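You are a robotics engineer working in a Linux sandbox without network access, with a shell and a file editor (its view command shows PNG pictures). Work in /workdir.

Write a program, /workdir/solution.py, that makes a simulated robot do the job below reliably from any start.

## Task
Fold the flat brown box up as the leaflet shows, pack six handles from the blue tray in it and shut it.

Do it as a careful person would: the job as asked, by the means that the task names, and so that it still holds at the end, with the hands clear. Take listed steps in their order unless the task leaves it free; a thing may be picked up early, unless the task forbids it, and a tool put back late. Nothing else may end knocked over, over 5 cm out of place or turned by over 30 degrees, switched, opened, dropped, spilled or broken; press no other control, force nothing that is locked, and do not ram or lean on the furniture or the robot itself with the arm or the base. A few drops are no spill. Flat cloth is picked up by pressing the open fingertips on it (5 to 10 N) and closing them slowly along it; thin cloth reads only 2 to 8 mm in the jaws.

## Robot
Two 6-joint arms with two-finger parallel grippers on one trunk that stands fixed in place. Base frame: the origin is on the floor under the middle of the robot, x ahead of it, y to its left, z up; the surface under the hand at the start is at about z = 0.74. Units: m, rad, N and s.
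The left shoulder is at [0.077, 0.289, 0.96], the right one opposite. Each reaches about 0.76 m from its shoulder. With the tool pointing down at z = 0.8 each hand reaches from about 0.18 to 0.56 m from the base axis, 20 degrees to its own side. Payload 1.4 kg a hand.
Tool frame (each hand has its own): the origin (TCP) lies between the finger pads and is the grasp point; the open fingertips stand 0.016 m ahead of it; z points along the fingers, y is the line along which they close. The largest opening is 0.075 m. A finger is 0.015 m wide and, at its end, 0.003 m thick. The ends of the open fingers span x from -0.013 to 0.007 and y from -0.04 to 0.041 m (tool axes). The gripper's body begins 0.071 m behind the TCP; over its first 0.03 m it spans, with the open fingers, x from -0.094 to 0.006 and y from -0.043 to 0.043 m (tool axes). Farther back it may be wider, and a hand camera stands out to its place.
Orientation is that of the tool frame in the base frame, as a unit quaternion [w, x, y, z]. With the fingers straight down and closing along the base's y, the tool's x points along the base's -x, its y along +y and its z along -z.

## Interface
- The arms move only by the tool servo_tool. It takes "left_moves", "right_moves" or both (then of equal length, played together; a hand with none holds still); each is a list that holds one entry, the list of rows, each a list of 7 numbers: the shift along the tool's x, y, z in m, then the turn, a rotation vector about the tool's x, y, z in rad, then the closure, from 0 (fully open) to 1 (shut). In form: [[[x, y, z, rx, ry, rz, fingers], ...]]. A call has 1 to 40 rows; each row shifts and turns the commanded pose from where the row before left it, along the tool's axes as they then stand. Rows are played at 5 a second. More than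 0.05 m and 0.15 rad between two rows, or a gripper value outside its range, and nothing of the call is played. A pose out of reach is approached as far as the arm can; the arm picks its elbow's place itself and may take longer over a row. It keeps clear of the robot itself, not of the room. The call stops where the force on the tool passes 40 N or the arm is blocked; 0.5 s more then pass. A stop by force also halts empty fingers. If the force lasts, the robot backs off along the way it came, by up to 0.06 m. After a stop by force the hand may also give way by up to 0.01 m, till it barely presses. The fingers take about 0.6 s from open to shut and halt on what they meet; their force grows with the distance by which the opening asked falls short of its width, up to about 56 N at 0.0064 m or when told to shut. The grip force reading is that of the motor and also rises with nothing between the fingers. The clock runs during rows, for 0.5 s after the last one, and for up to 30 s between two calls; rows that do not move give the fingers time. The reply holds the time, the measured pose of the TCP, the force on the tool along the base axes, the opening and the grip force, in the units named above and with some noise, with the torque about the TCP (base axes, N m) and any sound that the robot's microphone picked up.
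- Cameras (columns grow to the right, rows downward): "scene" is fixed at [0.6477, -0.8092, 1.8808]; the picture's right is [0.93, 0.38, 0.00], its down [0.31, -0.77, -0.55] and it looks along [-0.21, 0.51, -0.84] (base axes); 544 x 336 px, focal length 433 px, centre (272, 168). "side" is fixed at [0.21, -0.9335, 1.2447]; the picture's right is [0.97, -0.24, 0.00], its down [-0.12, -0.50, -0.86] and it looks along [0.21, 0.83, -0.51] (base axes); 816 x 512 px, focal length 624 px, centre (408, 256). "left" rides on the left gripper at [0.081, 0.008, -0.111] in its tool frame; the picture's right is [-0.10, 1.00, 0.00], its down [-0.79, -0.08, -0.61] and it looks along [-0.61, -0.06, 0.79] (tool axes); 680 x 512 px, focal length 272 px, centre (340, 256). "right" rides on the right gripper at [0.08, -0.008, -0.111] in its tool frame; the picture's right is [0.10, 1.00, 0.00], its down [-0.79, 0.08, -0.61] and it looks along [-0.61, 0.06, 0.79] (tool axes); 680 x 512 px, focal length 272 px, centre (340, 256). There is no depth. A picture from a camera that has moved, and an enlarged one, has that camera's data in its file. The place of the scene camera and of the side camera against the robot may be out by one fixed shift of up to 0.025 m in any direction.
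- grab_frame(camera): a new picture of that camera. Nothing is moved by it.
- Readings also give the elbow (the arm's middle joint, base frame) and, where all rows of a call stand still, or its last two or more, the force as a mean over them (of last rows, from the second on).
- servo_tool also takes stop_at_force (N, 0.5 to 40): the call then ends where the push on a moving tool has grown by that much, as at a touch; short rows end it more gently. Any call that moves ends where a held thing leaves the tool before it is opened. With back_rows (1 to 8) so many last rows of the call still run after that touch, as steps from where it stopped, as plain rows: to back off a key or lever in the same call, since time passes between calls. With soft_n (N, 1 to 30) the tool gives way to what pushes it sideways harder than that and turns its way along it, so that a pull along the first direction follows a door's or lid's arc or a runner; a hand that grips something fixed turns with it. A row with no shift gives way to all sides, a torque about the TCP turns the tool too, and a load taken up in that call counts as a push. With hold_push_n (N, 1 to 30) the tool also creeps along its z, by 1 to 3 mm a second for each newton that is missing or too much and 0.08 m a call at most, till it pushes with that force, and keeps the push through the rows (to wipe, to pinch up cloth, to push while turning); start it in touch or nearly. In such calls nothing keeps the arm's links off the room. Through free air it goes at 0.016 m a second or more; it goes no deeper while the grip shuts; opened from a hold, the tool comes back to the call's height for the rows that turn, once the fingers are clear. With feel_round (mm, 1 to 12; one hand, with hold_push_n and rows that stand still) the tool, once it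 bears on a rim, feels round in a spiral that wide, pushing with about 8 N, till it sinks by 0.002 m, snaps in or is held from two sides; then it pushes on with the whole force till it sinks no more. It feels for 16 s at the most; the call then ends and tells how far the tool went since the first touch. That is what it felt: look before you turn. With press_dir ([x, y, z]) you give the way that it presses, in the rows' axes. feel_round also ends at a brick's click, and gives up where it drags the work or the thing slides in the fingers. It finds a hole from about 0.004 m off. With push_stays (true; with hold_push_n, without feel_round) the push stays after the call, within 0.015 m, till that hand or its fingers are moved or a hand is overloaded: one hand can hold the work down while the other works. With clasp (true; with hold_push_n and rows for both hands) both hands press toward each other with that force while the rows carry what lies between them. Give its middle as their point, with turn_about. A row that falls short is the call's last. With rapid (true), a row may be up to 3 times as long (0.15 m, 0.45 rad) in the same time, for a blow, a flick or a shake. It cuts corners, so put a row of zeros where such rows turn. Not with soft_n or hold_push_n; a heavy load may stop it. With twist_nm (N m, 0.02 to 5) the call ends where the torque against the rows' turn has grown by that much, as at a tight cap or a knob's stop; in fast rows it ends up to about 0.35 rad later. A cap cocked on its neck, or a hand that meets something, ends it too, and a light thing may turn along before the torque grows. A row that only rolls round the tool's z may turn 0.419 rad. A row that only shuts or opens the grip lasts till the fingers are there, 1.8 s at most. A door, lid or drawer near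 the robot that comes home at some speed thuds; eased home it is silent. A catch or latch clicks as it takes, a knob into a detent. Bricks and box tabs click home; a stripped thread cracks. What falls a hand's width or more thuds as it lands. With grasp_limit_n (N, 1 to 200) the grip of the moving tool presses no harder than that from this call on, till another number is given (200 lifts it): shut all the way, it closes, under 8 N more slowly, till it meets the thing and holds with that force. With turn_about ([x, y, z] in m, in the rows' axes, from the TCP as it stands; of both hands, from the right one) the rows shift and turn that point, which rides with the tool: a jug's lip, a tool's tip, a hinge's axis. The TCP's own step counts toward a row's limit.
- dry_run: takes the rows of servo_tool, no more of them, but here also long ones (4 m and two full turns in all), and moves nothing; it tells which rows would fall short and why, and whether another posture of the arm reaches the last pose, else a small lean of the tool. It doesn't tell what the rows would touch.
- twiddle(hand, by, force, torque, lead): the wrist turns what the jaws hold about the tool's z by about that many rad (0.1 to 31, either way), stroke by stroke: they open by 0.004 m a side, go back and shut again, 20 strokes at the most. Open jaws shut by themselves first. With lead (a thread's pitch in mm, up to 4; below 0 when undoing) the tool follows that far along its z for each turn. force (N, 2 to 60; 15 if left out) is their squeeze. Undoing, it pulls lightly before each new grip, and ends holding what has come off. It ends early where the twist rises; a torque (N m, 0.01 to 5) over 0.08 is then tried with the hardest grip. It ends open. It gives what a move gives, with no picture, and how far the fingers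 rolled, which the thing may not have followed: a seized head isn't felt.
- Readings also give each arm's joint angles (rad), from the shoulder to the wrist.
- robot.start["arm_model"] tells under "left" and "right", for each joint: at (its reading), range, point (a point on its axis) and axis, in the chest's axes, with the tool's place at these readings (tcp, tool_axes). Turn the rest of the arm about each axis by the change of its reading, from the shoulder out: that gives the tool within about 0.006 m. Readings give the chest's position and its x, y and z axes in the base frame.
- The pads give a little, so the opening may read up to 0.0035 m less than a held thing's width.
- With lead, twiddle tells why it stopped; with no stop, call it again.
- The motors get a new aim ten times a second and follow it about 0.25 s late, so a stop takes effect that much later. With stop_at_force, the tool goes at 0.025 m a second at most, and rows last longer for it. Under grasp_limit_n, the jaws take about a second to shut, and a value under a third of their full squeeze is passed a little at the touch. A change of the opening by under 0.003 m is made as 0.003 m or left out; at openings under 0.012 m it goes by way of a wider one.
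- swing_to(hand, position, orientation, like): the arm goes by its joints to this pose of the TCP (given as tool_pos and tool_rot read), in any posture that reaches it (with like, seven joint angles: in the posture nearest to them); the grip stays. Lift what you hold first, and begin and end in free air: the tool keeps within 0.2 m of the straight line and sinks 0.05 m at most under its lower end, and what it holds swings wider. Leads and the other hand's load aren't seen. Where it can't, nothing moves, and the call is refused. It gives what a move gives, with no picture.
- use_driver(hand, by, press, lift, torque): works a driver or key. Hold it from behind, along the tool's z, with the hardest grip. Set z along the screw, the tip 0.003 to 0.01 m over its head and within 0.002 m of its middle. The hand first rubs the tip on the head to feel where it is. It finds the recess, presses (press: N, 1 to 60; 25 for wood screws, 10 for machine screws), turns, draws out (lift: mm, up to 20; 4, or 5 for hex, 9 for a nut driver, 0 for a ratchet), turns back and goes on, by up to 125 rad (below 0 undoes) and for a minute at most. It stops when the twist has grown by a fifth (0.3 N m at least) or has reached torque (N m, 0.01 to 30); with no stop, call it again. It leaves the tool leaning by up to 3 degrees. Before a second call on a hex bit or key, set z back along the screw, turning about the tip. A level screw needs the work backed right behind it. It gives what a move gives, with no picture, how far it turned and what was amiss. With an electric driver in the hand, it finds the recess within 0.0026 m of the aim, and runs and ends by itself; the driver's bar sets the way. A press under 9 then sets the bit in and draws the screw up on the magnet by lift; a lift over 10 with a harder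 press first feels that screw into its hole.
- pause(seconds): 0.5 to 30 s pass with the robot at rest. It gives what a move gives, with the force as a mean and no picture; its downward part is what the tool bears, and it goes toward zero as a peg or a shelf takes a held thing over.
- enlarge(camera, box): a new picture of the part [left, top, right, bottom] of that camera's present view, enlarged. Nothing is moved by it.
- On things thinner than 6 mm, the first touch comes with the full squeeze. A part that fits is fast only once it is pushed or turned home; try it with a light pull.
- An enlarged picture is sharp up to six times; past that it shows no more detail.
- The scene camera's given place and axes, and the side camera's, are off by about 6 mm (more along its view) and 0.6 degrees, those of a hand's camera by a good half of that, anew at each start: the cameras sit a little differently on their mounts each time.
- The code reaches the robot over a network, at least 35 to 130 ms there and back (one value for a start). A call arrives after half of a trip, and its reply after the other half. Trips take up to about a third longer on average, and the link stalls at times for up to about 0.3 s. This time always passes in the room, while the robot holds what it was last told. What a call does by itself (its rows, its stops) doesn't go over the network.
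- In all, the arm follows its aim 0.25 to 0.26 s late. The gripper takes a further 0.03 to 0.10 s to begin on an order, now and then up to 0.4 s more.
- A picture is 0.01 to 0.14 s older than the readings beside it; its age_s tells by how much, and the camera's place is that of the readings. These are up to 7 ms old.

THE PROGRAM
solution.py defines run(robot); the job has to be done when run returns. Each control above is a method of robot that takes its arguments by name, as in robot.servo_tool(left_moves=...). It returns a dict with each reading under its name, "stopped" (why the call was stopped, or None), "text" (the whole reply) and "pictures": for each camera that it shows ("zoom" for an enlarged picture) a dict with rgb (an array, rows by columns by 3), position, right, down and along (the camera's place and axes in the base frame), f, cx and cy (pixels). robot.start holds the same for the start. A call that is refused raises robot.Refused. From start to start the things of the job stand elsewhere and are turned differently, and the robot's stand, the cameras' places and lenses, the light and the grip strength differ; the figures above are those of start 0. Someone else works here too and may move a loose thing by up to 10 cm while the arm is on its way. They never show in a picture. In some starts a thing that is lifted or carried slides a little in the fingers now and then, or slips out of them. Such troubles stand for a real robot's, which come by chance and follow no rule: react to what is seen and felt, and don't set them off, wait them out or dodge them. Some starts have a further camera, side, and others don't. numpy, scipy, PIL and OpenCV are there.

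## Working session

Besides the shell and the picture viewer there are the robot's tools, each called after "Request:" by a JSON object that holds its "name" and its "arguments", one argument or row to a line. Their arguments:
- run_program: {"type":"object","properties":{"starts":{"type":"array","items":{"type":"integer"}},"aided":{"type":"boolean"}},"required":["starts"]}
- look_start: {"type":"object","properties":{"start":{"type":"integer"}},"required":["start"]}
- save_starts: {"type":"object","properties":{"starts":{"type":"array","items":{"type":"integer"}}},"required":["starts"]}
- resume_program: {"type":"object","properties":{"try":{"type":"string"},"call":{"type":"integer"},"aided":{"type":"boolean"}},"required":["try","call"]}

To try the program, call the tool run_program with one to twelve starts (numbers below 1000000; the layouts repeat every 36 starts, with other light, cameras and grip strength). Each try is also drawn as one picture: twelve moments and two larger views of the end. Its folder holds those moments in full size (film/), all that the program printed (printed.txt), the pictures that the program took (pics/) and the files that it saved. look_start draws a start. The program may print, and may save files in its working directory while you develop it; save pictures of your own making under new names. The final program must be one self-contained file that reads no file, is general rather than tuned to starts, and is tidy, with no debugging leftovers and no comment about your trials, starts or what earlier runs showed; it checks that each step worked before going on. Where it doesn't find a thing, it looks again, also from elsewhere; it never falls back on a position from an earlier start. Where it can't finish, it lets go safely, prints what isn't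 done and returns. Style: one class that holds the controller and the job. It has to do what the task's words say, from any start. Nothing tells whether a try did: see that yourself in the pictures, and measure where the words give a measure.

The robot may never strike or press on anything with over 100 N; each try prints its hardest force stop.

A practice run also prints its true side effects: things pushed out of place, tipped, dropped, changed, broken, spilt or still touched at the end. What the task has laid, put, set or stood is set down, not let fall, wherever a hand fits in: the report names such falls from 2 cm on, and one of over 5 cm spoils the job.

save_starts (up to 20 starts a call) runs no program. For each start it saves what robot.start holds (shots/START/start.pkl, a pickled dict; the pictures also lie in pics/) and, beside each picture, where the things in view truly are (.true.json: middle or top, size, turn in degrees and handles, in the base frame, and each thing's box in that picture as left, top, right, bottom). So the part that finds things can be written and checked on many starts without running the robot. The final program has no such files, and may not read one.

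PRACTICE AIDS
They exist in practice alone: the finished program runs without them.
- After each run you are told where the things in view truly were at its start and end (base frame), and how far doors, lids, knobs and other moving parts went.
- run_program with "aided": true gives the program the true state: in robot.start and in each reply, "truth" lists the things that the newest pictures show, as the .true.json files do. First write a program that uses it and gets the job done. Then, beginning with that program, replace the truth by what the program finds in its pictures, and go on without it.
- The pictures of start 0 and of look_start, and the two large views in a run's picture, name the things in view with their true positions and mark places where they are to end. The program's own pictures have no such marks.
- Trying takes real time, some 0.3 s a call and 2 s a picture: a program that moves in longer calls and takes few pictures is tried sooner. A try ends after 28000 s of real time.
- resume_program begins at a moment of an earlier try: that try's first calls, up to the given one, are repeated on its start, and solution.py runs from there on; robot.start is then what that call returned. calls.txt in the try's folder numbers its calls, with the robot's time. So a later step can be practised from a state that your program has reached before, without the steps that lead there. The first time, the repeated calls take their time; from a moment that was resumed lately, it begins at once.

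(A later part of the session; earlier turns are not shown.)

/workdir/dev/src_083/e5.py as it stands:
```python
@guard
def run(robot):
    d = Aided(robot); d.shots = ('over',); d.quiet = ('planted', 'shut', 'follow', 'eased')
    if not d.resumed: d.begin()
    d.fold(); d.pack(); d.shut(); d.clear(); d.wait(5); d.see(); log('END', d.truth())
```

```bash
cd /workdir; ls; wc -l src/*.py; cat src/b.sh; cat src/x_dev.py; cat src/e5.py
```

```text
__pycache__
dev
pics
runs
shots
solution.py
src
start0
   213 src/a_geo.py
   397 src/b_vis.py
   441 src/c_ctl.py
   721 src/d_job.py
    10 src/e1.py
    59 src/e2.py
    59 src/e2_front.py
    23 src/e3.py
    32 src/e4.py
     8 src/e5.py
     4 src/e6.py
    20 src/e7.py
    85 src/x_dev.py
  2072 total
#!/bin/bash
cd /workdir/src; cat a_geo.py b_vis.py c_ctl.py d_job.py "$@" > ../solution.py; python3 -m py_compile ../solution.py


import os, pickle, builtins, time, traceback
np.set_printoptions(precision=4, suppress=True, linewidth=200)
_log = open('log.txt', 'w')
def log(*a): builtins.print(*a, file=_log, flush=True)
TN = {'front wall':'front','wall top':'rim','inner wall':'inner','back wall':'back','lid':'lid','lid flap':'flap','left side':'far side','right side':'near side','left front ear':'far front ear','right front ear':'near front ear','left back ear':'far back ear','right back ear':'near back ear','left lid wing':'far wing','right lid wing':'near wing'}
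NT = {v: k for k, v in TN.items()}
short = lambda k: ''.join(w[0] for w in k.split()) if ' ' in k else k
class Spy:
    def __init__(s, robot): s.r = robot; s.start = robot.start; s.Refused = robot.Refused; s.things = {}; s.handles = []; s.fresh = set(); s.n = 0; s.take(robot.start)
    def take(s, r):
        for t in r.get('truth') or []: s.things[t['name'].replace('flat brown box', 'B').strip()] = t
        fresh = {t['name'].replace('flat brown box', 'B').strip() for t in r.get('truth') or []}
        if 'B lid' in fresh and 'B back wall' not in fresh and 'B' in s.things and s.things['B']['tilt'] < 2:
            p = move(inv(place_pose(s.place())), s.things['B lid']['pivot'])
            s.things['B back wall'] = dict(now=round(float(deg(np.arctan2(p[2] - 0.0012, -p[1] - 0.0765))), 1))
        if fresh: s.fresh = fresh
        if r.get('truth'): s.handles = [t for t in r['truth'] if t['name'] == 'handle']
        odd = [l for l in r.get('text','').split('\n') if not l.startswith(('left_','right_','clock','chest')) and 'joints allow' not in l and 'stops so far' not in l and l.strip()]
        if odd and 'left_tool_pos' in r and s.n: log('   NOTE', s.n, ' | '.join(odd)[:170])
        return r
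    def __getattr__(s, name):
        def call(**kw):
            r = getattr(s.r, name)(**kw); s.n += 1
            return s.take(r)
        return call
    def angles(s): return {n: s.things.get('B '+k, {}).get('now', 0.) for k, n in TN.items()}
    def place(s): b = s.things['B']; return A([b['centre'][0], b['centre'][1], rad(b['yaw'] % 360 - 180)])
def ck_time(p):
    n = re.search(r'ck_(\d+)', p).group(1)
    return [float(l.split()[1]) for l in open(os.path.dirname(p) + '/calls.txt') if l.split()[0] == n][0]
class Dev(BoxPacker):
    shots = (); quiet = (); cam = 'scene'; size = 0.35; dump = True
    def __init__(s, robot):
        spy = Spy(robot); resumed = spy.start.get('clock', 1) > 0
        if 'left_tool_pos' not in spy.start: spy.start = spy.pause(seconds=0.5)
        super().__init__(spy); s.cams = {}; s.shown = {}; s.resumed = resumed; s.t0 = time.time()
        if resumed:
            path = min(open('/workdir/dev/resume.txt').read().split(), key=lambda p: abs(ck_time(p) - spy.start['clock'])); d = pickle.load(open(path, 'rb')); spy.things = d.pop('things') | spy.things; spy.n += d.pop('n')
            for k, v in d.items(): setattr(s, k, v)
            if 'wood' not in d:
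                import glob; s.calibrated = set(HANDS)
                for p in sorted(glob.glob(os.path.dirname(path) + '/look_*.pkl'))[:5]:
                    e = pickle.load(open(p, 'rb')); s.wood.setdefault(e['hand'], wood_colour(colours(dict(rgb=cv2.imdecode(e['png'], 1)))))
    KEEP = 'wood calibrated empty askew loose clicks holder command width trim local angles mount state cover grasp extra free table_edge'.split()
    def save(s):
        pickle.dump({k: getattr(s, k) for k in s.KEEP if hasattr(s, k)} | dict(things=s.robot.things, n=s.robot.n), open('ck_%d.pkl' % s.robot.n, 'wb'))
        log('-- ck', s.robot.n, 'real %.0f' % (time.time() - s.t0))
    def see(s, P=(0, 0, 20), size=None, cam=None):
        size, cam = size or s.size, cam or s.cam
        if cam not in s.cams: s.cams[cam] = s.robot.start.get('pictures', {}).get(cam) or s.robot.grab_frame(camera=cam)['pictures'][cam]
        c = s.cams[cam]; P = move(s.B, A(P) / 1000); u, v = pixels(c, camera_pose(c), P); w = size * c['f'] / ((P - c['position']) @ c['along']) / 2
        H, W = c['rgb'].shape[:2]; hh = w * H / W; u = np.clip(u, w, W - w); v = np.clip(v, hh, H - hh)
        s.robot.enlarge(camera=cam, box=[int(b) for b in (u - w, v - hh, u + w, v + hh)])
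    def note(s, tag, hand=None, *words):
        if tag == 'save': return s.save()
        if tag == 'seen': return s.seen(*words)
        if tag == 'survey': cv2.imwrite("map_%d.png" % s.robot.n, np.uint8(np.clip(128 + s.free[::-1, ::-1] * 3000, 0, 255) * (s.free[::-1, ::-1] > 0)))
        if tag in s.quiet: return
        if tag == 'choose' or hand not in HANDS: return log('  ', tag, hand or '', *words)
        if tag in s.shots: s.see(s.tip(hand)[:3, 3] * 1000)
        T = s.tip(hand); w = s.gap(hand); e = T[:3, 1] * w / 2; p = T[:3, 3] * 1000; r = lambda v: ' '.join('%.0f' % a for a in v)
        F = s.B[:3, :3].T @ A(s.reading[hand + '_wrist_force'])
        log('%-7s' % tag, hand[0], '#%d' % s.robot.n, *words, '[%s|%s]' % (r(p - e), r(p + e)) if w > 1 else '[%s]' % r(p), 'F', r(F), 'gap %.1f g %.0f' % (w, s.reading[hand + '_grasp_force']) if w > 1 else '',
            s.truth() if tag in s.shots or tag == 'off' else '')
    def truth(s):
        if 'B' not in s.robot.things: return ''
        p = s.robot.place(); now = s.robot.angles(); old, s.shown = s.shown, {k: v if abs(v - s.shown.get(k, 0)) > 1.5 else s.shown.get(k, 0) for k, v in now.items()}
        return 'box %.0f %.0f %.0f t%.0f ' % (p[0] * 1000, p[1] * 1000, deg(p[2]), s.robot.things['B']['tilt']) + ' '.join('%s=%.0f' % (short(k), v) for k, v in now.items() if abs(v - old.get(k, 0)) > 1.5)
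    def seen(s, views, hinges, f):
        T = s.robot.angles() if 'B' in s.robot.things else None; a = f['angles']; moved = (f['state'][-3:] - s.state[-3:]) * [1000, 1000, 57.3]
        if s.dump: pickle.dump(dict(kind='seen', views=[dict({k: v[k] for k in 'position right down along f cx cy hand tool'.split()}, png=cv2.imencode('.png', v['rgb'])[1], gap=v['gap']) for v in views], hinges=hinges,
                    mount=s.mount, wood=s.wood, state=s.state, cover=s.cover, angles=s.angles, things=s.robot.things, fresh=s.robot.fresh, handles=s.robot.handles, result={k: f[k] for k in 'state angles share good'.split()}), open('see_%04d.pkl' % s.robot.n, 'wb'))
        e = (f['state'][-3:] - s.robot.place()) * [1000, 1000, 57.3] if T else np.zeros(3); old, s.err = getattr(s, 'err', e), e
        wrong = ['%s %.0f(%.0f)' % (short(k), a[k], T[k]) for k in HINGES if T and 'B ' + NT[k] in s.robot.fresh and abs(a[k] - T[k]) > 7 and k not in ('rim', 'inner')]
        if wrong or f['share'] < 0.6 or f['good'] < 45 or norm(moved[:2]) > 12 or norm((e - old)[:2]) > 5 or abs(e[2]) > 2.5 or len(views) > 1:
            log('   seen #%d' % s.robot.n, views[-1]['hand'][0], 'sh %.2f good %.0f' % (f['share'], f['good']), 'moved %.0f %.0f %.0f' % tuple(moved), 'err %.0f %.0f %.1f' % tuple(e), *wrong, '|', *['%s %.0f' % (short(k), a[k]) for k in hinges])
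    def picture(s, hand): return dict(super().picture(hand), gap=s.gap(hand) / 1000)
def guard(f):
    def run(robot):
        try: f(robot)
        except Unfinished as e: log('UNFINISHED', e)
        except Exception: log(traceback.format_exc())
    return run
@guard
def run(robot):
    d = Dev(robot); d.quiet = ('planted', 'shut', 'follow', 'eased')
    try:
        if not d.resumed: d.begin(); d.save()
        d.fold(); d.pack(); d.shut()
    finally:
        d.clear(); d.wait(3); d.see(); log('END', d.truth())
```

```bash
cd /workdir; cat src/a_geo.py; cat src/b_vis.py
```

```text
"""Folds a flat mailer box, packs the six handles from the blue tray into it and shuts it.

Lengths are in metres and hinge angles in degrees, except where a name or a docstring says millimetres.
The box frame has its origin on the table under the middle of the base, u toward the side wall that is
farther from the robot, v toward the front wall and z up.
"""
import collections
import itertools
import re

import cv2
import numpy as np
from scipy.ndimage import map_coordinates
from scipy.spatial.distance import cdist
from scipy.spatial.transform import Rotation

A, inv, norm, rad, deg = np.array, np.linalg.inv, np.linalg.norm, np.radians, np.degrees
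TABLE = 0.74
UP = A([0, 0, 1.0])
NEXT, LAST = A([1, 2, 0]), A([2, 0, 1])


# ---------------------------------------------------------------- geometry

def mm(*values):
    return A(values, float) / 1000


def unit(vector):
    return A(vector, float) / norm(vector)


def cross(a, b):
    a, b = np.asarray(a), np.asarray(b)
    return a.take(NEXT, -1) * b.take(LAST, -1) - a.take(LAST, -1) * b.take(NEXT, -1)


def rot(vector):
    return cv2.Rodrigues(A(vector, float))[0]


def rotvec(R):
    return Rotation.from_matrix(R).as_rotvec()


def pose(point=(0, 0, 0), R=np.eye(3)):
    T = np.eye(4)
    T[:3, :3], T[:3, 3] = R, point
    return T


def move(T, points):
    return A(points) @ T[:3, :3].T + T[:3, 3]


def turn_about(point, vector):
    R = rot(vector)
    return pose(point - R @ point, R)


def axes(z, x):
    z = unit(z)
    x = unit(A(x, float) - np.dot(x, z) * z)
    return np.c_[x, cross(z, x), z]


def raised(T, millimetres):
    return pose(UP * millimetres / 1000) @ T


def difference(T, T0):
    """The shift and the turn that lead from T0 to T, in the axes that both are given in."""
    return np.r_[T[:3, 3] - T0[:3, 3], rotvec(T[:3, :3] @ T0[:3, :3].T)]


def nudged(T, change):
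    return pose(T[:3, 3] + change[:3], rot(change[3:]) @ T[:3, :3])


def place_pose(place):
    return pose([place[0], place[1], TABLE], rot(UP * place[2]))


# ---------------------------------------------------------------- the arms

HANDS = ('left', 'right')
SHOULDER = {'left': A([0.06, 0.3, 0.96]), 'right': A([0.06, -0.3, 0.96])}
UPPER_ARM, FOREARM, FOREARM_BEND = 0.264, 0.2523, 0.2405
WRIST_RANGE = A([1.536, 1.536, 2.059])
STIFFNESS = A([80, 80, 80, 10, 10, 10.0])
MOST_GIVE = (0.1, 0.26)  # a command that lies much farther from the tool (m, rad) counts as a blocked arm
TIP = pose([0, 0, 0.016])
PLATE_CORNER, POST = A([0.178, 0.46, 0.873]), A([0.057, 0.3, 0.972, 0.084])


def forward(hand, q):
    """The TCP's pose for the six joint angles."""
    out, across = A([np.cos(q[0]), np.sin(q[0]), 0]), A([-np.sin(q[0]), np.cos(q[0]), 0])
    way = lambda pitch: np.sin(pitch) * out + np.cos(pitch) * UP
    link = way(q[1] + q[2] + q[3])
    wrist = SHOULDER[hand] + 0.02 * out + UPPER_ARM * way(q[1]) + FOREARM * way(q[1] + q[2] - FOREARM_BEND) + 0.074 * link
    z = np.cos(q[4]) * link + np.sin(q[4]) * across
    x = rot(z * q[5]) @ cross(across, link)
    return pose(wrist + 0.1665 * z + 0.044 * x, np.c_[x, cross(z, x), z])


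def joint_angles(hand, T):
    """The joint angles for one or many poses of the TCP, the room left to the limits and the slack in the arm."""
    x, z = T[..., :3, 0], T[..., :3, 2]
    wrist = T[..., :3, 3] - 0.1665 * z - 0.044 * x - SHOULDER[hand]
    heading = np.arctan2(wrist[..., 1], wrist[..., 0])
    out = np.stack([np.cos(heading), np.sin(heading), 0 * heading], -1)
    dot = lambda a, b: np.sum(a * b, -1)
    pitch = np.arctan2(dot(z, out), z[..., 2]) % (2 * np.pi)
    ahead, above = dot(wrist, out) - 0.02 - 0.074 * np.sin(pitch), wrist[..., 2] - 0.074 * np.cos(pitch)
    span = np.hypot(ahead, above)
    bend = np.arccos(np.clip((span ** 2 - UPPER_ARM ** 2 - FOREARM ** 2) / (2 * UPPER_ARM * FOREARM), -1, 1))
    lift = np.arctan2(ahead, above) - np.arctan2(FOREARM * np.sin(bend), UPPER_ARM + FOREARM * np.cos(bend))
    level = np.cos(pitch)[..., None] * out - np.sin(pitch)[..., None] * UP
    q = np.stack([heading, lift, bend + FOREARM_BEND, pitch - lift - bend - FOREARM_BEND,
                  np.arcsin(np.clip(dot(z, cross(UP, out)), -1, 1)), np.arctan2(dot(cross(level, x), z), dot(level, x))], -1)
    slack = UPPER_ARM + FOREARM - span
    return q, np.minimum.reduce([(WRIST_RANGE - abs(q[..., 3:])).min(-1), 3.05 - q[..., 2], 8 * slack]), slack


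def posture(hand, T):
    """The joint angles for a pose of the TCP, with the joints' places and the Jacobian there."""
    q, room, slack = joint_angles(hand, T)
    out, across = A([np.cos(q[0]), np.sin(q[0]), 0]), A([-np.sin(q[0]), np.cos(q[0]), 0])
    way = lambda pitch: np.sin(pitch) * out + np.cos(pitch) * UP
    shoulder, link = SHOULDER[hand] + 0.02 * out, way(q[1:4].sum())
    wrist = move(T, [-0.044, 0, -0.1665])
    joints = A([SHOULDER[hand], shoulder, shoulder + UPPER_ARM * way(q[1]), wrist - 0.074 * link, wrist, wrist])
    shafts = A([UP, across, across, across, cross(link, across), T[:3, 2]])
    return dict(q=q, J=np.c_[cross(shafts, T[:3, 3] - joints), shafts].T, joints=joints, room=float(room), slack=slack)


def eased(hand, T):
    """The pose, leant about the TCP as far as the arm needs to reach it."""
    for _ in range(40):
        arm = posture(hand, T)
        beyond = arm['q'][3:] - np.clip(arm['q'][3:], 0.07 - WRIST_RANGE, WRIST_RANGE - 0.07)
        if arm['slack'] > 0.012 and not beyond.any():
            break
        T = turn_about(T[:3, 3], -rad(1.5) * arm['J'][3:] @ np.r_[0, arm['slack'] <= 0.012, 0, np.sign(beyond)]) @ T
    return T


# An arm's errors: the offsets of its six joint readings, and a shift of the whole arm.
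JOINT_OFFSET = rad([0, -1.7, 2.3, 0, 0, 0])
JOINT_SPREAD = rad([0.5, 0.5, 0.5, 2.5, 2.5, 2.5])
SAG, SAG_LEVER = A([0, 0.09, -0.03, 0.09, 0.09, 0]), A([0, 0.33, 0.2, 0.03, 0, 0])
FINGER_SET = pose(mm(-1.1, -0.3, 0.7))


def sag(T, J):
    """How far each joint bends under the hand's weight, beyond what is usual."""
    weight = np.r_[-UP, cross(UP, T[:3, :3] @ [-0.04, 0, -0.1])]
    return SAG * (J.T @ weight - SAG_LEVER)


def true_tool(hand, reading, errors):
    """Where the TCP is when it is read at this pose."""
    arm = posture(hand, reading)
    return pose(errors[6:]) @ forward(hand, arm['q'] + errors[:6] + sag(reading, arm['J'])) @ FINGER_SET


HAND_BALLS = A([
    (0, 0, 8, 7), (-4, 0, -8, 11), (-14, 0, -2, 6), (-22, 0, -14, 8), (-8, 0, -28, 17), (-32, 0, -32, 11),
    (-12, 0, -50, 25), (-45, 0, -50, 22),
    (-78, 0, -52, 17), (-12, 25, -75, 20), (-12, -25, -75, 20), (-45, 25, -75, 20), (-45, -25, -75, 20),
    (-78, 25, -78, 20), (-78, -25, -78, 20), (-44, 0, -110, 34), (-44, 0, -145, 34), (-44, 0, -178, 34),
    (20, 0, -118, 10), (50, 0, -115, 10), (80, 0, -111, 20)]) / 1000
ARM_MARGIN = np.repeat(mm(-3, 4, -5, 12), (15, 3, 3, 13))[:, None] * [0, 0, 0, 1]
BODY_MARGIN = np.repeat(mm(-5, 2, -15, -9, -18, -5), (7, 8, 3, 2, 1, 3))[:, None] * [0, 0, 0, 1]


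def arm_balls(hand, T):
    """Balls (x, y, z, radius) that cover the hand and its arm."""
    arm = posture(hand, T)
    _, shoulder, elbow, knuckle, wrist, _ = arm['joints']
    shaft, back = arm['J'][3:, 4], cross(unit(knuckle - elbow), arm['J'][3:, 3])
    balls = [[*(wrist + 0.05 * shaft), 0.035], [*(knuckle + 0.045 * shaft + 0.02 * unit(wrist - knuckle)), 0.03],
             [*knuckle, 0.04]]
    balls += [[*(elbow + (knuckle - elbow) * t + back * 0.058 * (1 - t)), 0.035] for t in np.linspace(0, 0.85, 6)]
    balls += [[*(shoulder + (elbow - shoulder) * t), 0.042] for t in np.linspace(0.4, 1, 4)]
    return np.vstack([np.c_[move(T, HAND_BALLS[:, :3]), HAND_BALLS[:, 3]], balls])


def clearance(balls, others):
    balls, others = balls.reshape(-1, 4), others.reshape(-1, 4)
    return float(((cdist(balls[:, :3], others[:, :3]) - others[:, 3]).min(1, initial=1) - balls[:, 3]).min())


def arm_clearance(balls, others):
    """How far two arms stay from where the robot would stop them."""
    return clearance(balls + ARM_MARGIN, others + ARM_MARGIN)


def body_clearance(balls):
    """How far an arm stays from the plate and the post that it stands on, and, but for its fingers, from the table."""
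    hand = abs(balls[..., :24, :] + BODY_MARGIN)
    plate = norm(np.maximum(hand[..., :3] - PLATE_CORNER, 0), axis=-1) - hand[..., 3]
    post = np.hypot(norm(hand[..., :2] - POST[:2], axis=-1), np.maximum(hand[..., 2] - POST[2], 0)) - POST[3] - hand[..., 3]
    return float(min(plate.min(), post.min(), (balls[..., 7:, 2] - balls[..., 7:, 3]).min() - TABLE))


def give(arm, force, lever):
    """How far the joints' commands lead while the hand pushes at a lever from the TCP, and the share that is allowed."""
    lead = arm['J'].T @ np.r_[force, cross(lever, force)] / STIFFNESS
    way = arm['J'] @ lead
    share = 1 / max(1, norm(way[:3]) / MOST_GIVE[0], norm(way[3:]) / MOST_GIVE[1])
    return lead * share, share

# ---------------------------------------------------------------- the blank

CARD = 0.0028


def blank_panels():
    """The panels of the blank: parent, a point of the crease, the way out from it, outline (mm)."""
    both = lambda half: half + [(-u, v) for u, v in half[::-1]]
    table = {
        'base': (None, (0, 0), 0, both([(86.5, -76.5), (86.5, 76.5)])),
        'front': ('base', (0, 76.5), 90, both([(88, 76.5), (88, 124.7)])),
        'rim': ('front', (0, 124.7), 90, both([(83.3, 124.7), (83, 131.5)])),
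        'inner': ('rim', (0, 131.5), 90, both([(83, 131.5), (80.3, 176.5)])),
        'back': ('base', (0, -76.5), -90, both([(86.5, -124.7), (86.5, -76.5)])),
        'lid': ('back', (0, -124.7), -90, both([(82, -267), (82, -124.7)])),
        'flap': ('lid', (0, -267), -90, both([(64.7, -305), (77, -267)])),
    }
    for name, k in (('far', 1), ('near', -1)):
        flip = lambda points: [(k * u, v) for u, v in points][::k]
        table[name + ' side'] = ('base', (k * 86.5, 0), 90 - 90 * k,
                                 flip([(86.5, -73.1), (134.4, -73.1), (134.4, 73.1), (86.5, 73.1)]))
        table[name + ' front ear'] = (name + ' side', (k * 110, 73.1), 90,
                                      flip([(89.5, 73.1), (132, 73.1), (132, 113), (122, 132), (89.5, 132)]))
        table[name + ' back ear'] = (name + ' side', (k * 110, -73.1), -90,
                                     flip([(89.5, -127), (122, -127), (132, -107), (132, -73.1), (89.5, -73.1)]))
        table[name + ' wing'] = ('lid', (k * 82, -200), 90 - 90 * k,
                                 flip([(82, -258), (121.3, -243), (121.3, -173), (113, -156), (105, -143),
                                       (95, -133), (82, -127.5)]))
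    panels = {}
    for name, (parent, point, way, outline) in table.items():
        corners = np.c_[A(outline) / 1000, np.full(len(outline), CARD / 2)]
        panels[name] = dict(parent=parent, point=A([point[0] / 1000, point[1] / 1000, CARD / 2]), way=rad(way),
                            axis=cross(rot(UP * rad(way))[:, 0], UP), corners=corners,
                            chain=(panels[parent]['chain'] + [name]) if parent else [])
    return panels


PANELS = blank_panels()
NAMES = list(PANELS)
HINGES = NAMES[1:]
# How far each kind of panel may be folded, and the step in which it is searched.
SWINGS = dict(side=(0, 112, 2), ear=(-12, 115, 3), wing=(-12, 115, 3), flap=(-24, 115, 3), front=(0, 98, 2), rim=(0, 100, 3),
              inner=(-5, 112, 3), back=(0, 100, 2), lid=(-10, 135, 1.5))


def edge_samples(step=0.005):
    """Points along every panel's outline and along the slots: place, direction, panel, kind."""
    rows = []
    for k, (name, panel) in enumerate(PANELS.items()):
        creases = [p for n, p in PANELS.items() if p['parent'] and name in (n, p['parent'])]
        lines = [(a, b, None) for a, b in zip(panel['corners'], np.roll(panel['corners'], -1, 0))]
        if name == 'base':
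            lines += [(A([u, 0.0698, CARD]), A([u + 0.034, 0.0698, CARD]), SLOT) for u in (-0.064, 0.030)]
        for a, b, kind in lines:
            length = norm(b - a)
            folded = any(max(norm(cross(q - p['point'], p['axis'])) for q in (a, b)) < 0.001
                         for p in creases)
            count = int(length / step)
            for t in (np.arange(count) + 0.5) / max(count, 1):
                point = a + (b - a) * t
                if name == 'inner' and point[1] > 0.176 and 0.03 < abs(point[0]) < 0.064:
                    point = point + [0, 0.0025, 0]
                rows.append([*point, *(b - a) / length, k, kind or (CREASE if folded else CUT)])
    rows = A(rows)
    return rows[:, :3], rows[:, 3:6], rows[:, 6].astype(int), rows[:, 7].astype(int)


CREASE, CUT, SLOT = range(3)
EDGE_POINT, EDGE_WAY, EDGE_PANEL, EDGE_KIND = edge_samples()


def face_samples(name, step=0.014):
    """Points spread over a panel's face."""
    corners = PANELS[name]['corners'][:, :2]
    grid = itertools.product(*[np.arange(low + step / 2, high, step) for low, high in zip(corners.min(0), corners.max(0))])
    return A([(u, v, CARD / 2) for u, v in grid if cv2.pointPolygonTest(np.float32(corners), (u, v), False) > 0]).reshape(-1, 3)


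PANEL_POINTS = {name: np.vstack([EDGE_POINT[EDGE_PANEL == k], face_samples(name)]) for k, name in enumerate(NAMES)}


def carried_by(hinge):
    return [k for k, name in enumerate(NAMES) if hinge in PANELS[name]['chain']]


def panel_poses(B, angles):
    """For each panel, the map from the flat blank to where it is now."""
    poses = {'base': B}
    for name in HINGES:
        panel = PANELS[name]
        poses[name] = poses[panel['parent']] @ turn_about(panel['point'], panel['axis'] * rad(angles[name]))
    return poses


def behind(lengths, angles, short, roll):
    """Where a leaning fingertip backs a row of panels, this far short of their end (mm, in the first crease's frame)."""
    way = lambda angle: A([np.cos(rad(angle)), np.sin(rad(angle))])
    totals = np.cumsum(angles)
    end = [0, 1.4] + way(totals) @ lengths
    return end - short * way(max(totals[-1], 100 + roll)) + 1.4 * way(totals[-1] - 90)


CORNERS = A([np.pad(panel['corners'], ((0, 7 - len(panel['corners'])), (0, 0)), 'edge') for panel in PANELS.values()])
INWARD = cross(UP, np.roll(CORNERS, -1, 1) - CORNERS)


def card_hits(poses, eye, points):
    """For each panel, how far along the ray from eye to each point it is met (1 is at the point)."""
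    origin, rays = (eye - poses[:, None, :3, 3]) @ poses[:, :3, :3], (points - eye) @ poses[:, :3, :3]
    t = (CARD / 2 - origin[..., 2]) / (rays[..., 2] + 1e-12)
    inside = INWARD @ (origin + rays * t[..., None]).transpose(0, 2, 1) >= np.sum(CORNERS * INWARD, 2, keepdims=True)
    return np.where(inside.all(1) & (t > 0), t, np.inf)


# ---------------------------------------------------------------- the pictures

def colours(picture):
    """Adds the colour planes that the searches use."""
    rgb = cv2.GaussianBlur(picture['rgb'].astype(np.float32), (0, 0), 0.8)
    red, green, blue = rgb[..., 0], rgb[..., 1], rgb[..., 2]
< truncated lines 335-356 >
...black & (lit > 0.1)), cv2.MORPH_OPEN, np.ones((5, 5)))
    for k in (1, -1):
        cv2.fillConvexPoly(hidden, cv2.convexHull(np.int32(pixels(view, mount, (FINGER + [0, gap / 2, 0]) * [1, k, 1]))), 1)
    other = cv2.dilate(hidden | (view['orange'] & (lit > 0.8)), np.ones((5, 5)))
    card = lit * np.clip(np.minimum((view['hue'] - wood[0]) / 0.04 - 1, (view['warmth'] - wood[1] + 0.2) / 0.05), -1.2, 1.2)
    shrunk = lambda plane: cv2.resize(plane, None, fx=0.25, fy=0.25, interpolation=cv2.INTER_AREA)
    grip = np.clip((view['warmth'] - wood[1] - 0.07) / 0.07, -1, 1) * np.where(view['orange'], lit, lit ** 3)
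    return dict(view, card=card, other=other, handle=np.where(hidden > 0, 0, grip), coarse=np.clip(1.5 * shrunk(card), -1, 1) * shrunk(1 - other))


def pixels(view, C, points):
    local = (A(points) - C[:3, 3]) @ C[:3, :3]
    return local[..., :2] / np.maximum(local[..., 2:], 1e-3) * view['f'] + [view['cx'], view['cy']]


def sample(plane, uv, outside=None):
    """A plane's values at pixel places; beyond its border, the nearest ones or a given value."""
    border = dict(borderMode=cv2.BORDER_REPLICATE) if outside is None else dict(borderValue=outside)
    if not uv.size:
        return np.zeros(uv.shape[:-1])
    places = np.float32(np.clip(uv, -1e4, 1e4) - 0.5).reshape(-1, uv.shape[-2], 2)
    return cv2.remap(plane.view(np.uint8) if plane.dtype == bool else plane, places, None, cv2.INTER_LINEAR, **border).reshape(uv.shape[:-1])


def silhouette(view, C, B, angles):
    """Which pixels of the coarse picture the box covers."""
    poses = inv(C) @ A(list(panel_poses(B, angles).values()))
    local = CORNERS @ poses[:, :3, :3].transpose(0, 2, 1) + poses[:, None, :3, 3]
    mask = np.zeros(view['coarse'].shape, np.uint8)
    for corners in local[local[..., 2].max(1) > 0.02]:
        if corners[:, 2].min() < 0.02:
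            corners = np.linspace(corners, np.roll(corners, -1, 0), 12, axis=1).reshape(-1, 3)
            corners = corners[corners[:, 2] > 0.02]
        uv = corners[:, :2] / corners[:, 2:] * view['f'] + [view['cx'], view['cy']]
        cv2.fillConvexPoly(mask, np.int32(uv * 2 - 4), 1, shift=3)
    return mask > 0


def visible_edges(view, C, B, angles, only=None):
    """The card's edges that this camera should see: outlines against the table, and cut edges before card."""
    poses = A(list(panel_poses(B, angles).values()))
    index = np.arange(len(EDGE_KIND)) if only is None else np.flatnonzero(np.isin(EDGE_PANEL, only))
    T = poses[EDGE_PANEL[index]]
    point = np.einsum('nij,nj->ni', T[:, :3, :3], EDGE_POINT[index]) + T[:, :3, 3]
    way, normal = np.einsum('nij,nj->ni', T[:, :3, :3], EDGE_WAY[index]), T[:, :3, 2]
    eye = C[:3, 3]
    ray = point - eye
    across = cross(way, ray)
    across /= norm(across, axis=1, keepdims=True)
    across *= np.sign(np.sum(across * cross(way, normal), 1) + 1e-12)[:, None]
    rim = point + normal * (CARD / 2 * np.sign(np.sum(normal * across, 1)))[:, None]
    distance = norm(ray, axis=1)
    hidden = card_hits(poses, eye, point)
    hidden[EDGE_PANEL[index], np.arange(len(index))] = np.inf
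    seen = (hidden.min(0) > 1 - 0.004 / distance) & (ray @ C[:3, 2] > 0.04)
    beyond = np.minimum(*[card_hits(poses, eye, rim + across * gap).min(0) for gap in (0.0012, 0.004)])
    kind = EDGE_KIND[index]
    outline = np.isinf(beyond) & (kind != SLOT)
    before_card = (kind == SLOT) | (np.isfinite(beyond) & ((beyond - 1) * distance > np.where(kind == CUT, 0.008, 0.02)))
    point = np.where((outline | (kind == CREASE))[:, None], rim, point)
    uv = pixels(view, C, point)
    along = pixels(view, C, point + way * 1e-4) - uv
    along /= norm(along, axis=1, keepdims=True) + 1e-12
    out = np.c_[-along[:, 1], along[:, 0]]
    out *= np.sign(np.sum(out * (pixels(view, C, point + across * 1e-4) - uv), 1))[:, None]
    keep = seen & (outline | before_card) & (sample(view['other'], uv, 1) == 0)
    found = dict(point=point, uv=uv, along=along, out=out, outline=outline, panel=EDGE_PANEL[index])
    crowd = np.maximum(1 - cdist(uv[keep], uv[keep]) / 7, 0).sum(1)
    return dict({key: value[keep] for key, value in found.items()}, worth=1 / crowd), poses


def edge_response(view, edges, reach):
    """How much like the expected edge the picture looks across each one; 1 is a clear edge."""
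    offsets = np.arange(-reach - 4, reach + 4.01, 0.5)
    if not len(edges['uv']):
        return offsets[8:-8], np.zeros((0, len(offsets) - 16))
    line = edges['uv'][:, None] + offsets[None, :, None] * edges['out'][:, None]
    band = line[None] + A([-2.0, 0, 2.0])[:, None, None, None] * edges['along'][None, :, None]
    card, light = sample(view['card'], band).mean(0), sample(view['light'], band).mean(0)
    run = lambda plane, kernel: cv2.filter2D(plane, -1, A([kernel], np.float32), borderType=cv2.BORDER_REPLICATE)
    step = run(card, np.r_[np.ones(4), 0, -np.ones(4)] / 4)
    dark = np.minimum(run(light, np.r_[np.ones(4) / 4, np.zeros(2), -np.ones(5) / 5, np.zeros(6)]),
                      run(light, np.r_[np.zeros(6), -np.ones(5) / 5, np.zeros(2), np.ones(4) / 4])) / 0.10
    shade = abs(run(light, np.r_[np.ones(4), 0, -np.ones(4)] / 4)) / 0.25
    response = np.where(edges['outline'][:, None], np.maximum(step, np.minimum(shade, 0.55)), np.maximum(dark, np.minimum(shade, 0.9)))
    response[sample(view['other'], line, 1) > 0] = 0
    return offsets[8:-8], response[:, 8:-8]


def edge_score(view, C, B, angles, only, reach):
    """Edges found where a state of the box puts them count for it, missing ones against."""
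    edges, _ = visible_edges(view, C, B, angles, only)
    offsets, response = edge_response(view, edges, reach)
    best = (np.clip(response, 0, 1) * (1 - 0.3 * (offsets / reach) ** 2)).max(1)
    return float(np.sum((best - 0.45) * edges['worth']))


def area_score(view, C, B, angles):
    """Card seen where a state of the box puts it counts for it, and all else that is seen there against."""
    return 0.05 * float(view['coarse'][silhouette(view, C, B, angles)].sum())


def scan_hinges(shots, B, angles, hinges):
    """Turns each hinge through its range and keeps the angle that the pictures (view and camera) speak for most."""
    for name in hinges:
        now, swing = angles[name], np.arange(*SWINGS[name.split()[-1]])
        tries = [angles] + [dict(angles, **{name: angle}) for angle in swing]
        if name == 'back':
            coarse = [dict(angles, back=back, lid=lid) for back in range(0, 95, 10) for lid in range(0, 135, 10)]
            tries += [dict(angles, back=angle, lid=angles['lid'] + now - angle) for angle in swing]
            tries += sorted(coarse, key=lambda tried: -sum(area_score(*shot, B, tried) for shot in shots))[:5]
        angles = max(tries, key=lambda tried: sum(area_score(*shot, B, tried) + edge_score(*shot, B, tried, carried_by(name), 3)
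                                                  for shot in shots) - min(abs(tried[name] - now) / 5, 4))
    return angles


def scan_places(shots, card):
    """The few places on the table at which these points of card fall on most card in the pictures."""
    places = A(list(itertools.product(np.arange(0.26, 0.66, 0.012), np.arange(-0.48, 0.12, 0.012), [0])), float)
    rated = []
    for turn in rad(np.arange(-66, 67, 6)):
        points = places[:, None] + move(place_pose([0, 0, turn]), card[::len(card) // 160 + 1])
        scores = sum(sample(view['coarse'], pixels(view, C, points) / 4, 0).sum(1) for view, C in shots)
        rated += [(scores[k], places[k] + [0, 0, turn]) for k in np.argsort(-scores)[:30]]
    best = []
    for _, place in sorted(rated, key=lambda entry: -entry[0]):
        if len(best) < 4 and all(norm((place - other) * [1, 1, 0.12]) > 0.028 for other in best):
            best.append(place)
    return best


def fit_box(views, cameras, state, cover, angles, free, reaches):
    """Fits the state and the hinges (free gives their spreads in degrees) to the pictures.

    The state ends with the box's place; cameras gives the cameras' poses for a state.
    """
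    count = len(state)
    prior = np.r_[state, rad([angles[name] for name in HINGES])]
    known = np.diag(np.r_[np.zeros(count), rad([free[name] for name in HINGES]) ** -2.0])
    known[:count, :count] = inv(cover)
    x, start = prior.copy(), cameras(state)
    swings = A([[difference(*pair) / 1e-5 for pair in zip(cameras(state + step), start)] for step in np.eye(count)[:-3] * 1e-5])
    for reach in reaches:
        rows = [edge_rows(view, C, swings[:, k], place_pose(x[count - 3:count]), angles, reach)
                for k, (view, C) in enumerate(zip(views, cameras(x[:count])))]
        J, miss, strength, worth, outline = (np.concatenate(part) for part in zip(*rows))
        trust = (strength > 0.5) * worth * np.where(outline, 1, 0.3) / max(1.5, reach / 2) ** 2
        change = np.zeros(len(x))
        for _ in range(5):
            weight = trust / (1 + ((miss - J @ change) / max(0.8, reach / 4)) ** 2)
            information = J.T @ (J * weight[:, None]) + known
            change = np.linalg.solve(information, J.T @ (weight * miss) + known @ (prior - x))
        x += change
        angles = dict(zip(HINGES, deg(x[count:])))
    good = float(worth @ ((strength > 0.5) & (abs(miss - J @ change) < 1.5)))
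    return dict(state=x[:count], cover=inv(information)[:count, :count], angles=angles, good=good, share=good / (worth.sum() + 1))


def edge_rows(view, C, swings, B, angles, reach):
    """For each edge in view: how it moves with the state and the hinges, its miss, its clearness, its worth and its kind."""
    edges, poses = visible_edges(view, C, B, angles)
    P = edges['point']
    pull = np.stack([np.sum((pixels(view, C, P + e) - edges['uv']) * edges['out'], 1) / 1e-5 for e in np.eye(3) * 1e-5], 1)
    motions = [-swing[:3] - cross(swing[3:], P - C[:3, 3]) for swing in swings]
    motions += [A([1.0, 0, 0]), A([0, 1.0, 0]), cross(UP, P - B[:3, 3])]
    for name, T in zip(HINGES, poses[1:]):
        moved = np.isin(edges['panel'], carried_by(name))
        motions.append(cross(T[:3, :3] @ PANELS[name]['axis'], P - move(T, PANELS[name]['point'])) * moved[:, None])
    J = np.stack([np.sum(pull * motion, 1) for motion in motions], 1)
    return J, *edge_misses(view, edges, reach), edges['worth'], edges['outline']


def edge_misses(view, edges, reach):
    """How far across itself each edge lies from the likeliest edge in the picture, and how clear that one is."""
    offsets, response = edge_response(view, edges, reach)
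    rows, last = np.arange(len(response)), len(offsets) - 2
    j = np.clip((np.minimum(response, 1.0) + 0.1 * response - 0.2 * abs(offsets) / reach).argmax(1), 1, last)
    for _ in range(3):
        j = np.clip(j + (response[rows, j + 1] > response[rows, j]) - (response[rows, j - 1] > response[rows, j]), 1, last)
    a, b, c = response[rows, j - 1], response[rows, j], response[rows, j + 1]
    return offsets[j] + np.clip(0.25 * (a - c) / np.minimum(a - 2 * b + c, -1e-6), -0.5, 0.5), b


HANDLE_HEIGHT = TABLE + 0.017
HANDLE = A([(x, y * k, z) for along, girth in ((17, 14), (21, 9)) for y in (along,) for k in (1, -1)
            for x, z in girth * A([(np.cos(a), np.sin(a)) for a in rad(np.arange(22.5, 360, 45))]) * 1.1])[:, [1, 0, 2]] / 1000


def find_handles(view, C):
    """The handles in a picture, as x, y, z and heading; each is fitted to the largest orange patch that is left."""
    def covered(handle):
        outline = cv2.convexHull(np.int32(pixels(view, C, move(pose(handle[:3], rot(UP * handle[3])), HANDLE)) * 8 - 4))
        return cv2.fillConvexPoly(np.zeros((2 * half, 2 * half), np.uint8), outline - 8 * A([u - half, v - half], np.int32), 1, shift=3) > 0

    def climb(handle):
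        score = lambda tried: window[covered(tried)].sum()
        for size in (8, 4, 4, 2, 2, 1, 1, 0.5):
            for way in (mm(1, 0, 0, 0), mm(0, 1, 0, 0), A([0, 0, 0, 0.05])):
                handle = max((handle + k * size * way for k in (0, 1, -1)), key=score)
        return score(handle), handle

    half, found = 110, []
    left = cv2.copyMakeBorder(np.float32(view['handle']), *[half] * 4, cv2.BORDER_CONSTANT, value=0)
    for _ in range(14):
        depth = cv2.distanceTransform(cv2.morphologyEx(np.uint8(left > 0.5), cv2.MORPH_CLOSE, np.ones((3, 3))), cv2.DIST_L2, 3)
        v, u = A(np.unravel_index(depth.argmax(), depth.shape)) - half
        if depth.max() < 4:
            break
        window, ray = left[v:v + 2 * half, u:u + 2 * half], C[:3, :3] @ [u - view['cx'], v - view['cy'], view['f']]
        centre = C[:3, 3] + ray * (HANDLE_HEIGHT - C[2, 3]) / min(ray[2], -1)
        score, handle = max((climb(np.r_[centre, heading]) for heading in rad([-60, -15, 30, 75])), key=lambda tried: tried[0])
        inside = covered(handle)
        if score > 0.4 * inside.sum() > 80:
            found.append(handle)
        window[cv2.dilate(np.uint8(inside), np.ones((3, 3))) > 0] = 0
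        cv2.circle(window, (half, half), int(depth.max()), 0, -1)
    return found


FINGER = A([[6.3, 23.3, -60], [6.3, 23.4, -50], [6.3, 15.6, -31], [6.3, 7.5, -12], [6.3, 2.6, 15.3], [6.3, 0, 15.3],
            [-5.7, 0, 15.3], [-23.4, 0, -8], [-42.9, 0, -38]]) / 1000


def fit_mount(view, mount, gap):
    """Corrects the camera's place on the hand by the outline of the open fingers."""
    points, ways = [], []
    for k in (1, -1):
        corners = (FINGER + [0, gap / 2, 0]) * [1, k, 1]
        for a, b, count in zip(corners, corners[1:], (1, 5, 5, 8, 2, 4, 6, 6)):
            points += [a + (b - a) * t for t in (np.arange(count) + 0.5) / count]
            ways += [unit(b - a) * k] * count
    points, ways = A(points), A(ways)
    light = cv2.GaussianBlur(view['rgb'].max(2).astype(np.float32), (0, 0), 0.6)
    shifted = lambda x: pose(mount[:3, 3] + x[:3], mount[:3, :3] @ rot(x[3:]))
    spread, x = np.r_[[0.003] * 3, [0.0045] * 3], np.zeros(6)
    for reach in (20, 14, 10, 6, 4, 3, 3):
        uv = pixels(view, shifted(x), points)
        along = pixels(view, shifted(x), points + ways * 1e-4) - uv
        out = np.c_[-along[:, 1], along[:, 0]] / norm(along, axis=1, keepdims=True)
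        offsets = np.arange(-reach, reach + 0.01, 0.25)
        across = lambda shift: sample(light, uv[:, None] + (offsets + shift)[None, :, None] * out[:, None])
        response = across(1) - across(-1)
        miss, clear = offsets[response.argmax(1)], response.max(1) > 12
        J = np.stack([np.sum((pixels(view, shifted(x + e), points) - uv) * out, 1) / 1e-5 for e in np.eye(6) * 1e-5], 1)
        change = np.zeros(6)
        for _ in range(5):
            weight = clear / 0.36 / (1 + ((miss - J @ change) / max(0.4, reach / 6)) ** 2)
            change = np.linalg.solve(J.T @ (J * weight[:, None]) + np.diag(spread ** -2.0), J.T @ (weight * miss) - x / spread ** 2)
        x += change
    return shifted(x)


def camera_pose(picture):
    return pose(picture['position'], np.c_[picture['right'], picture['down'], picture['along']])
```

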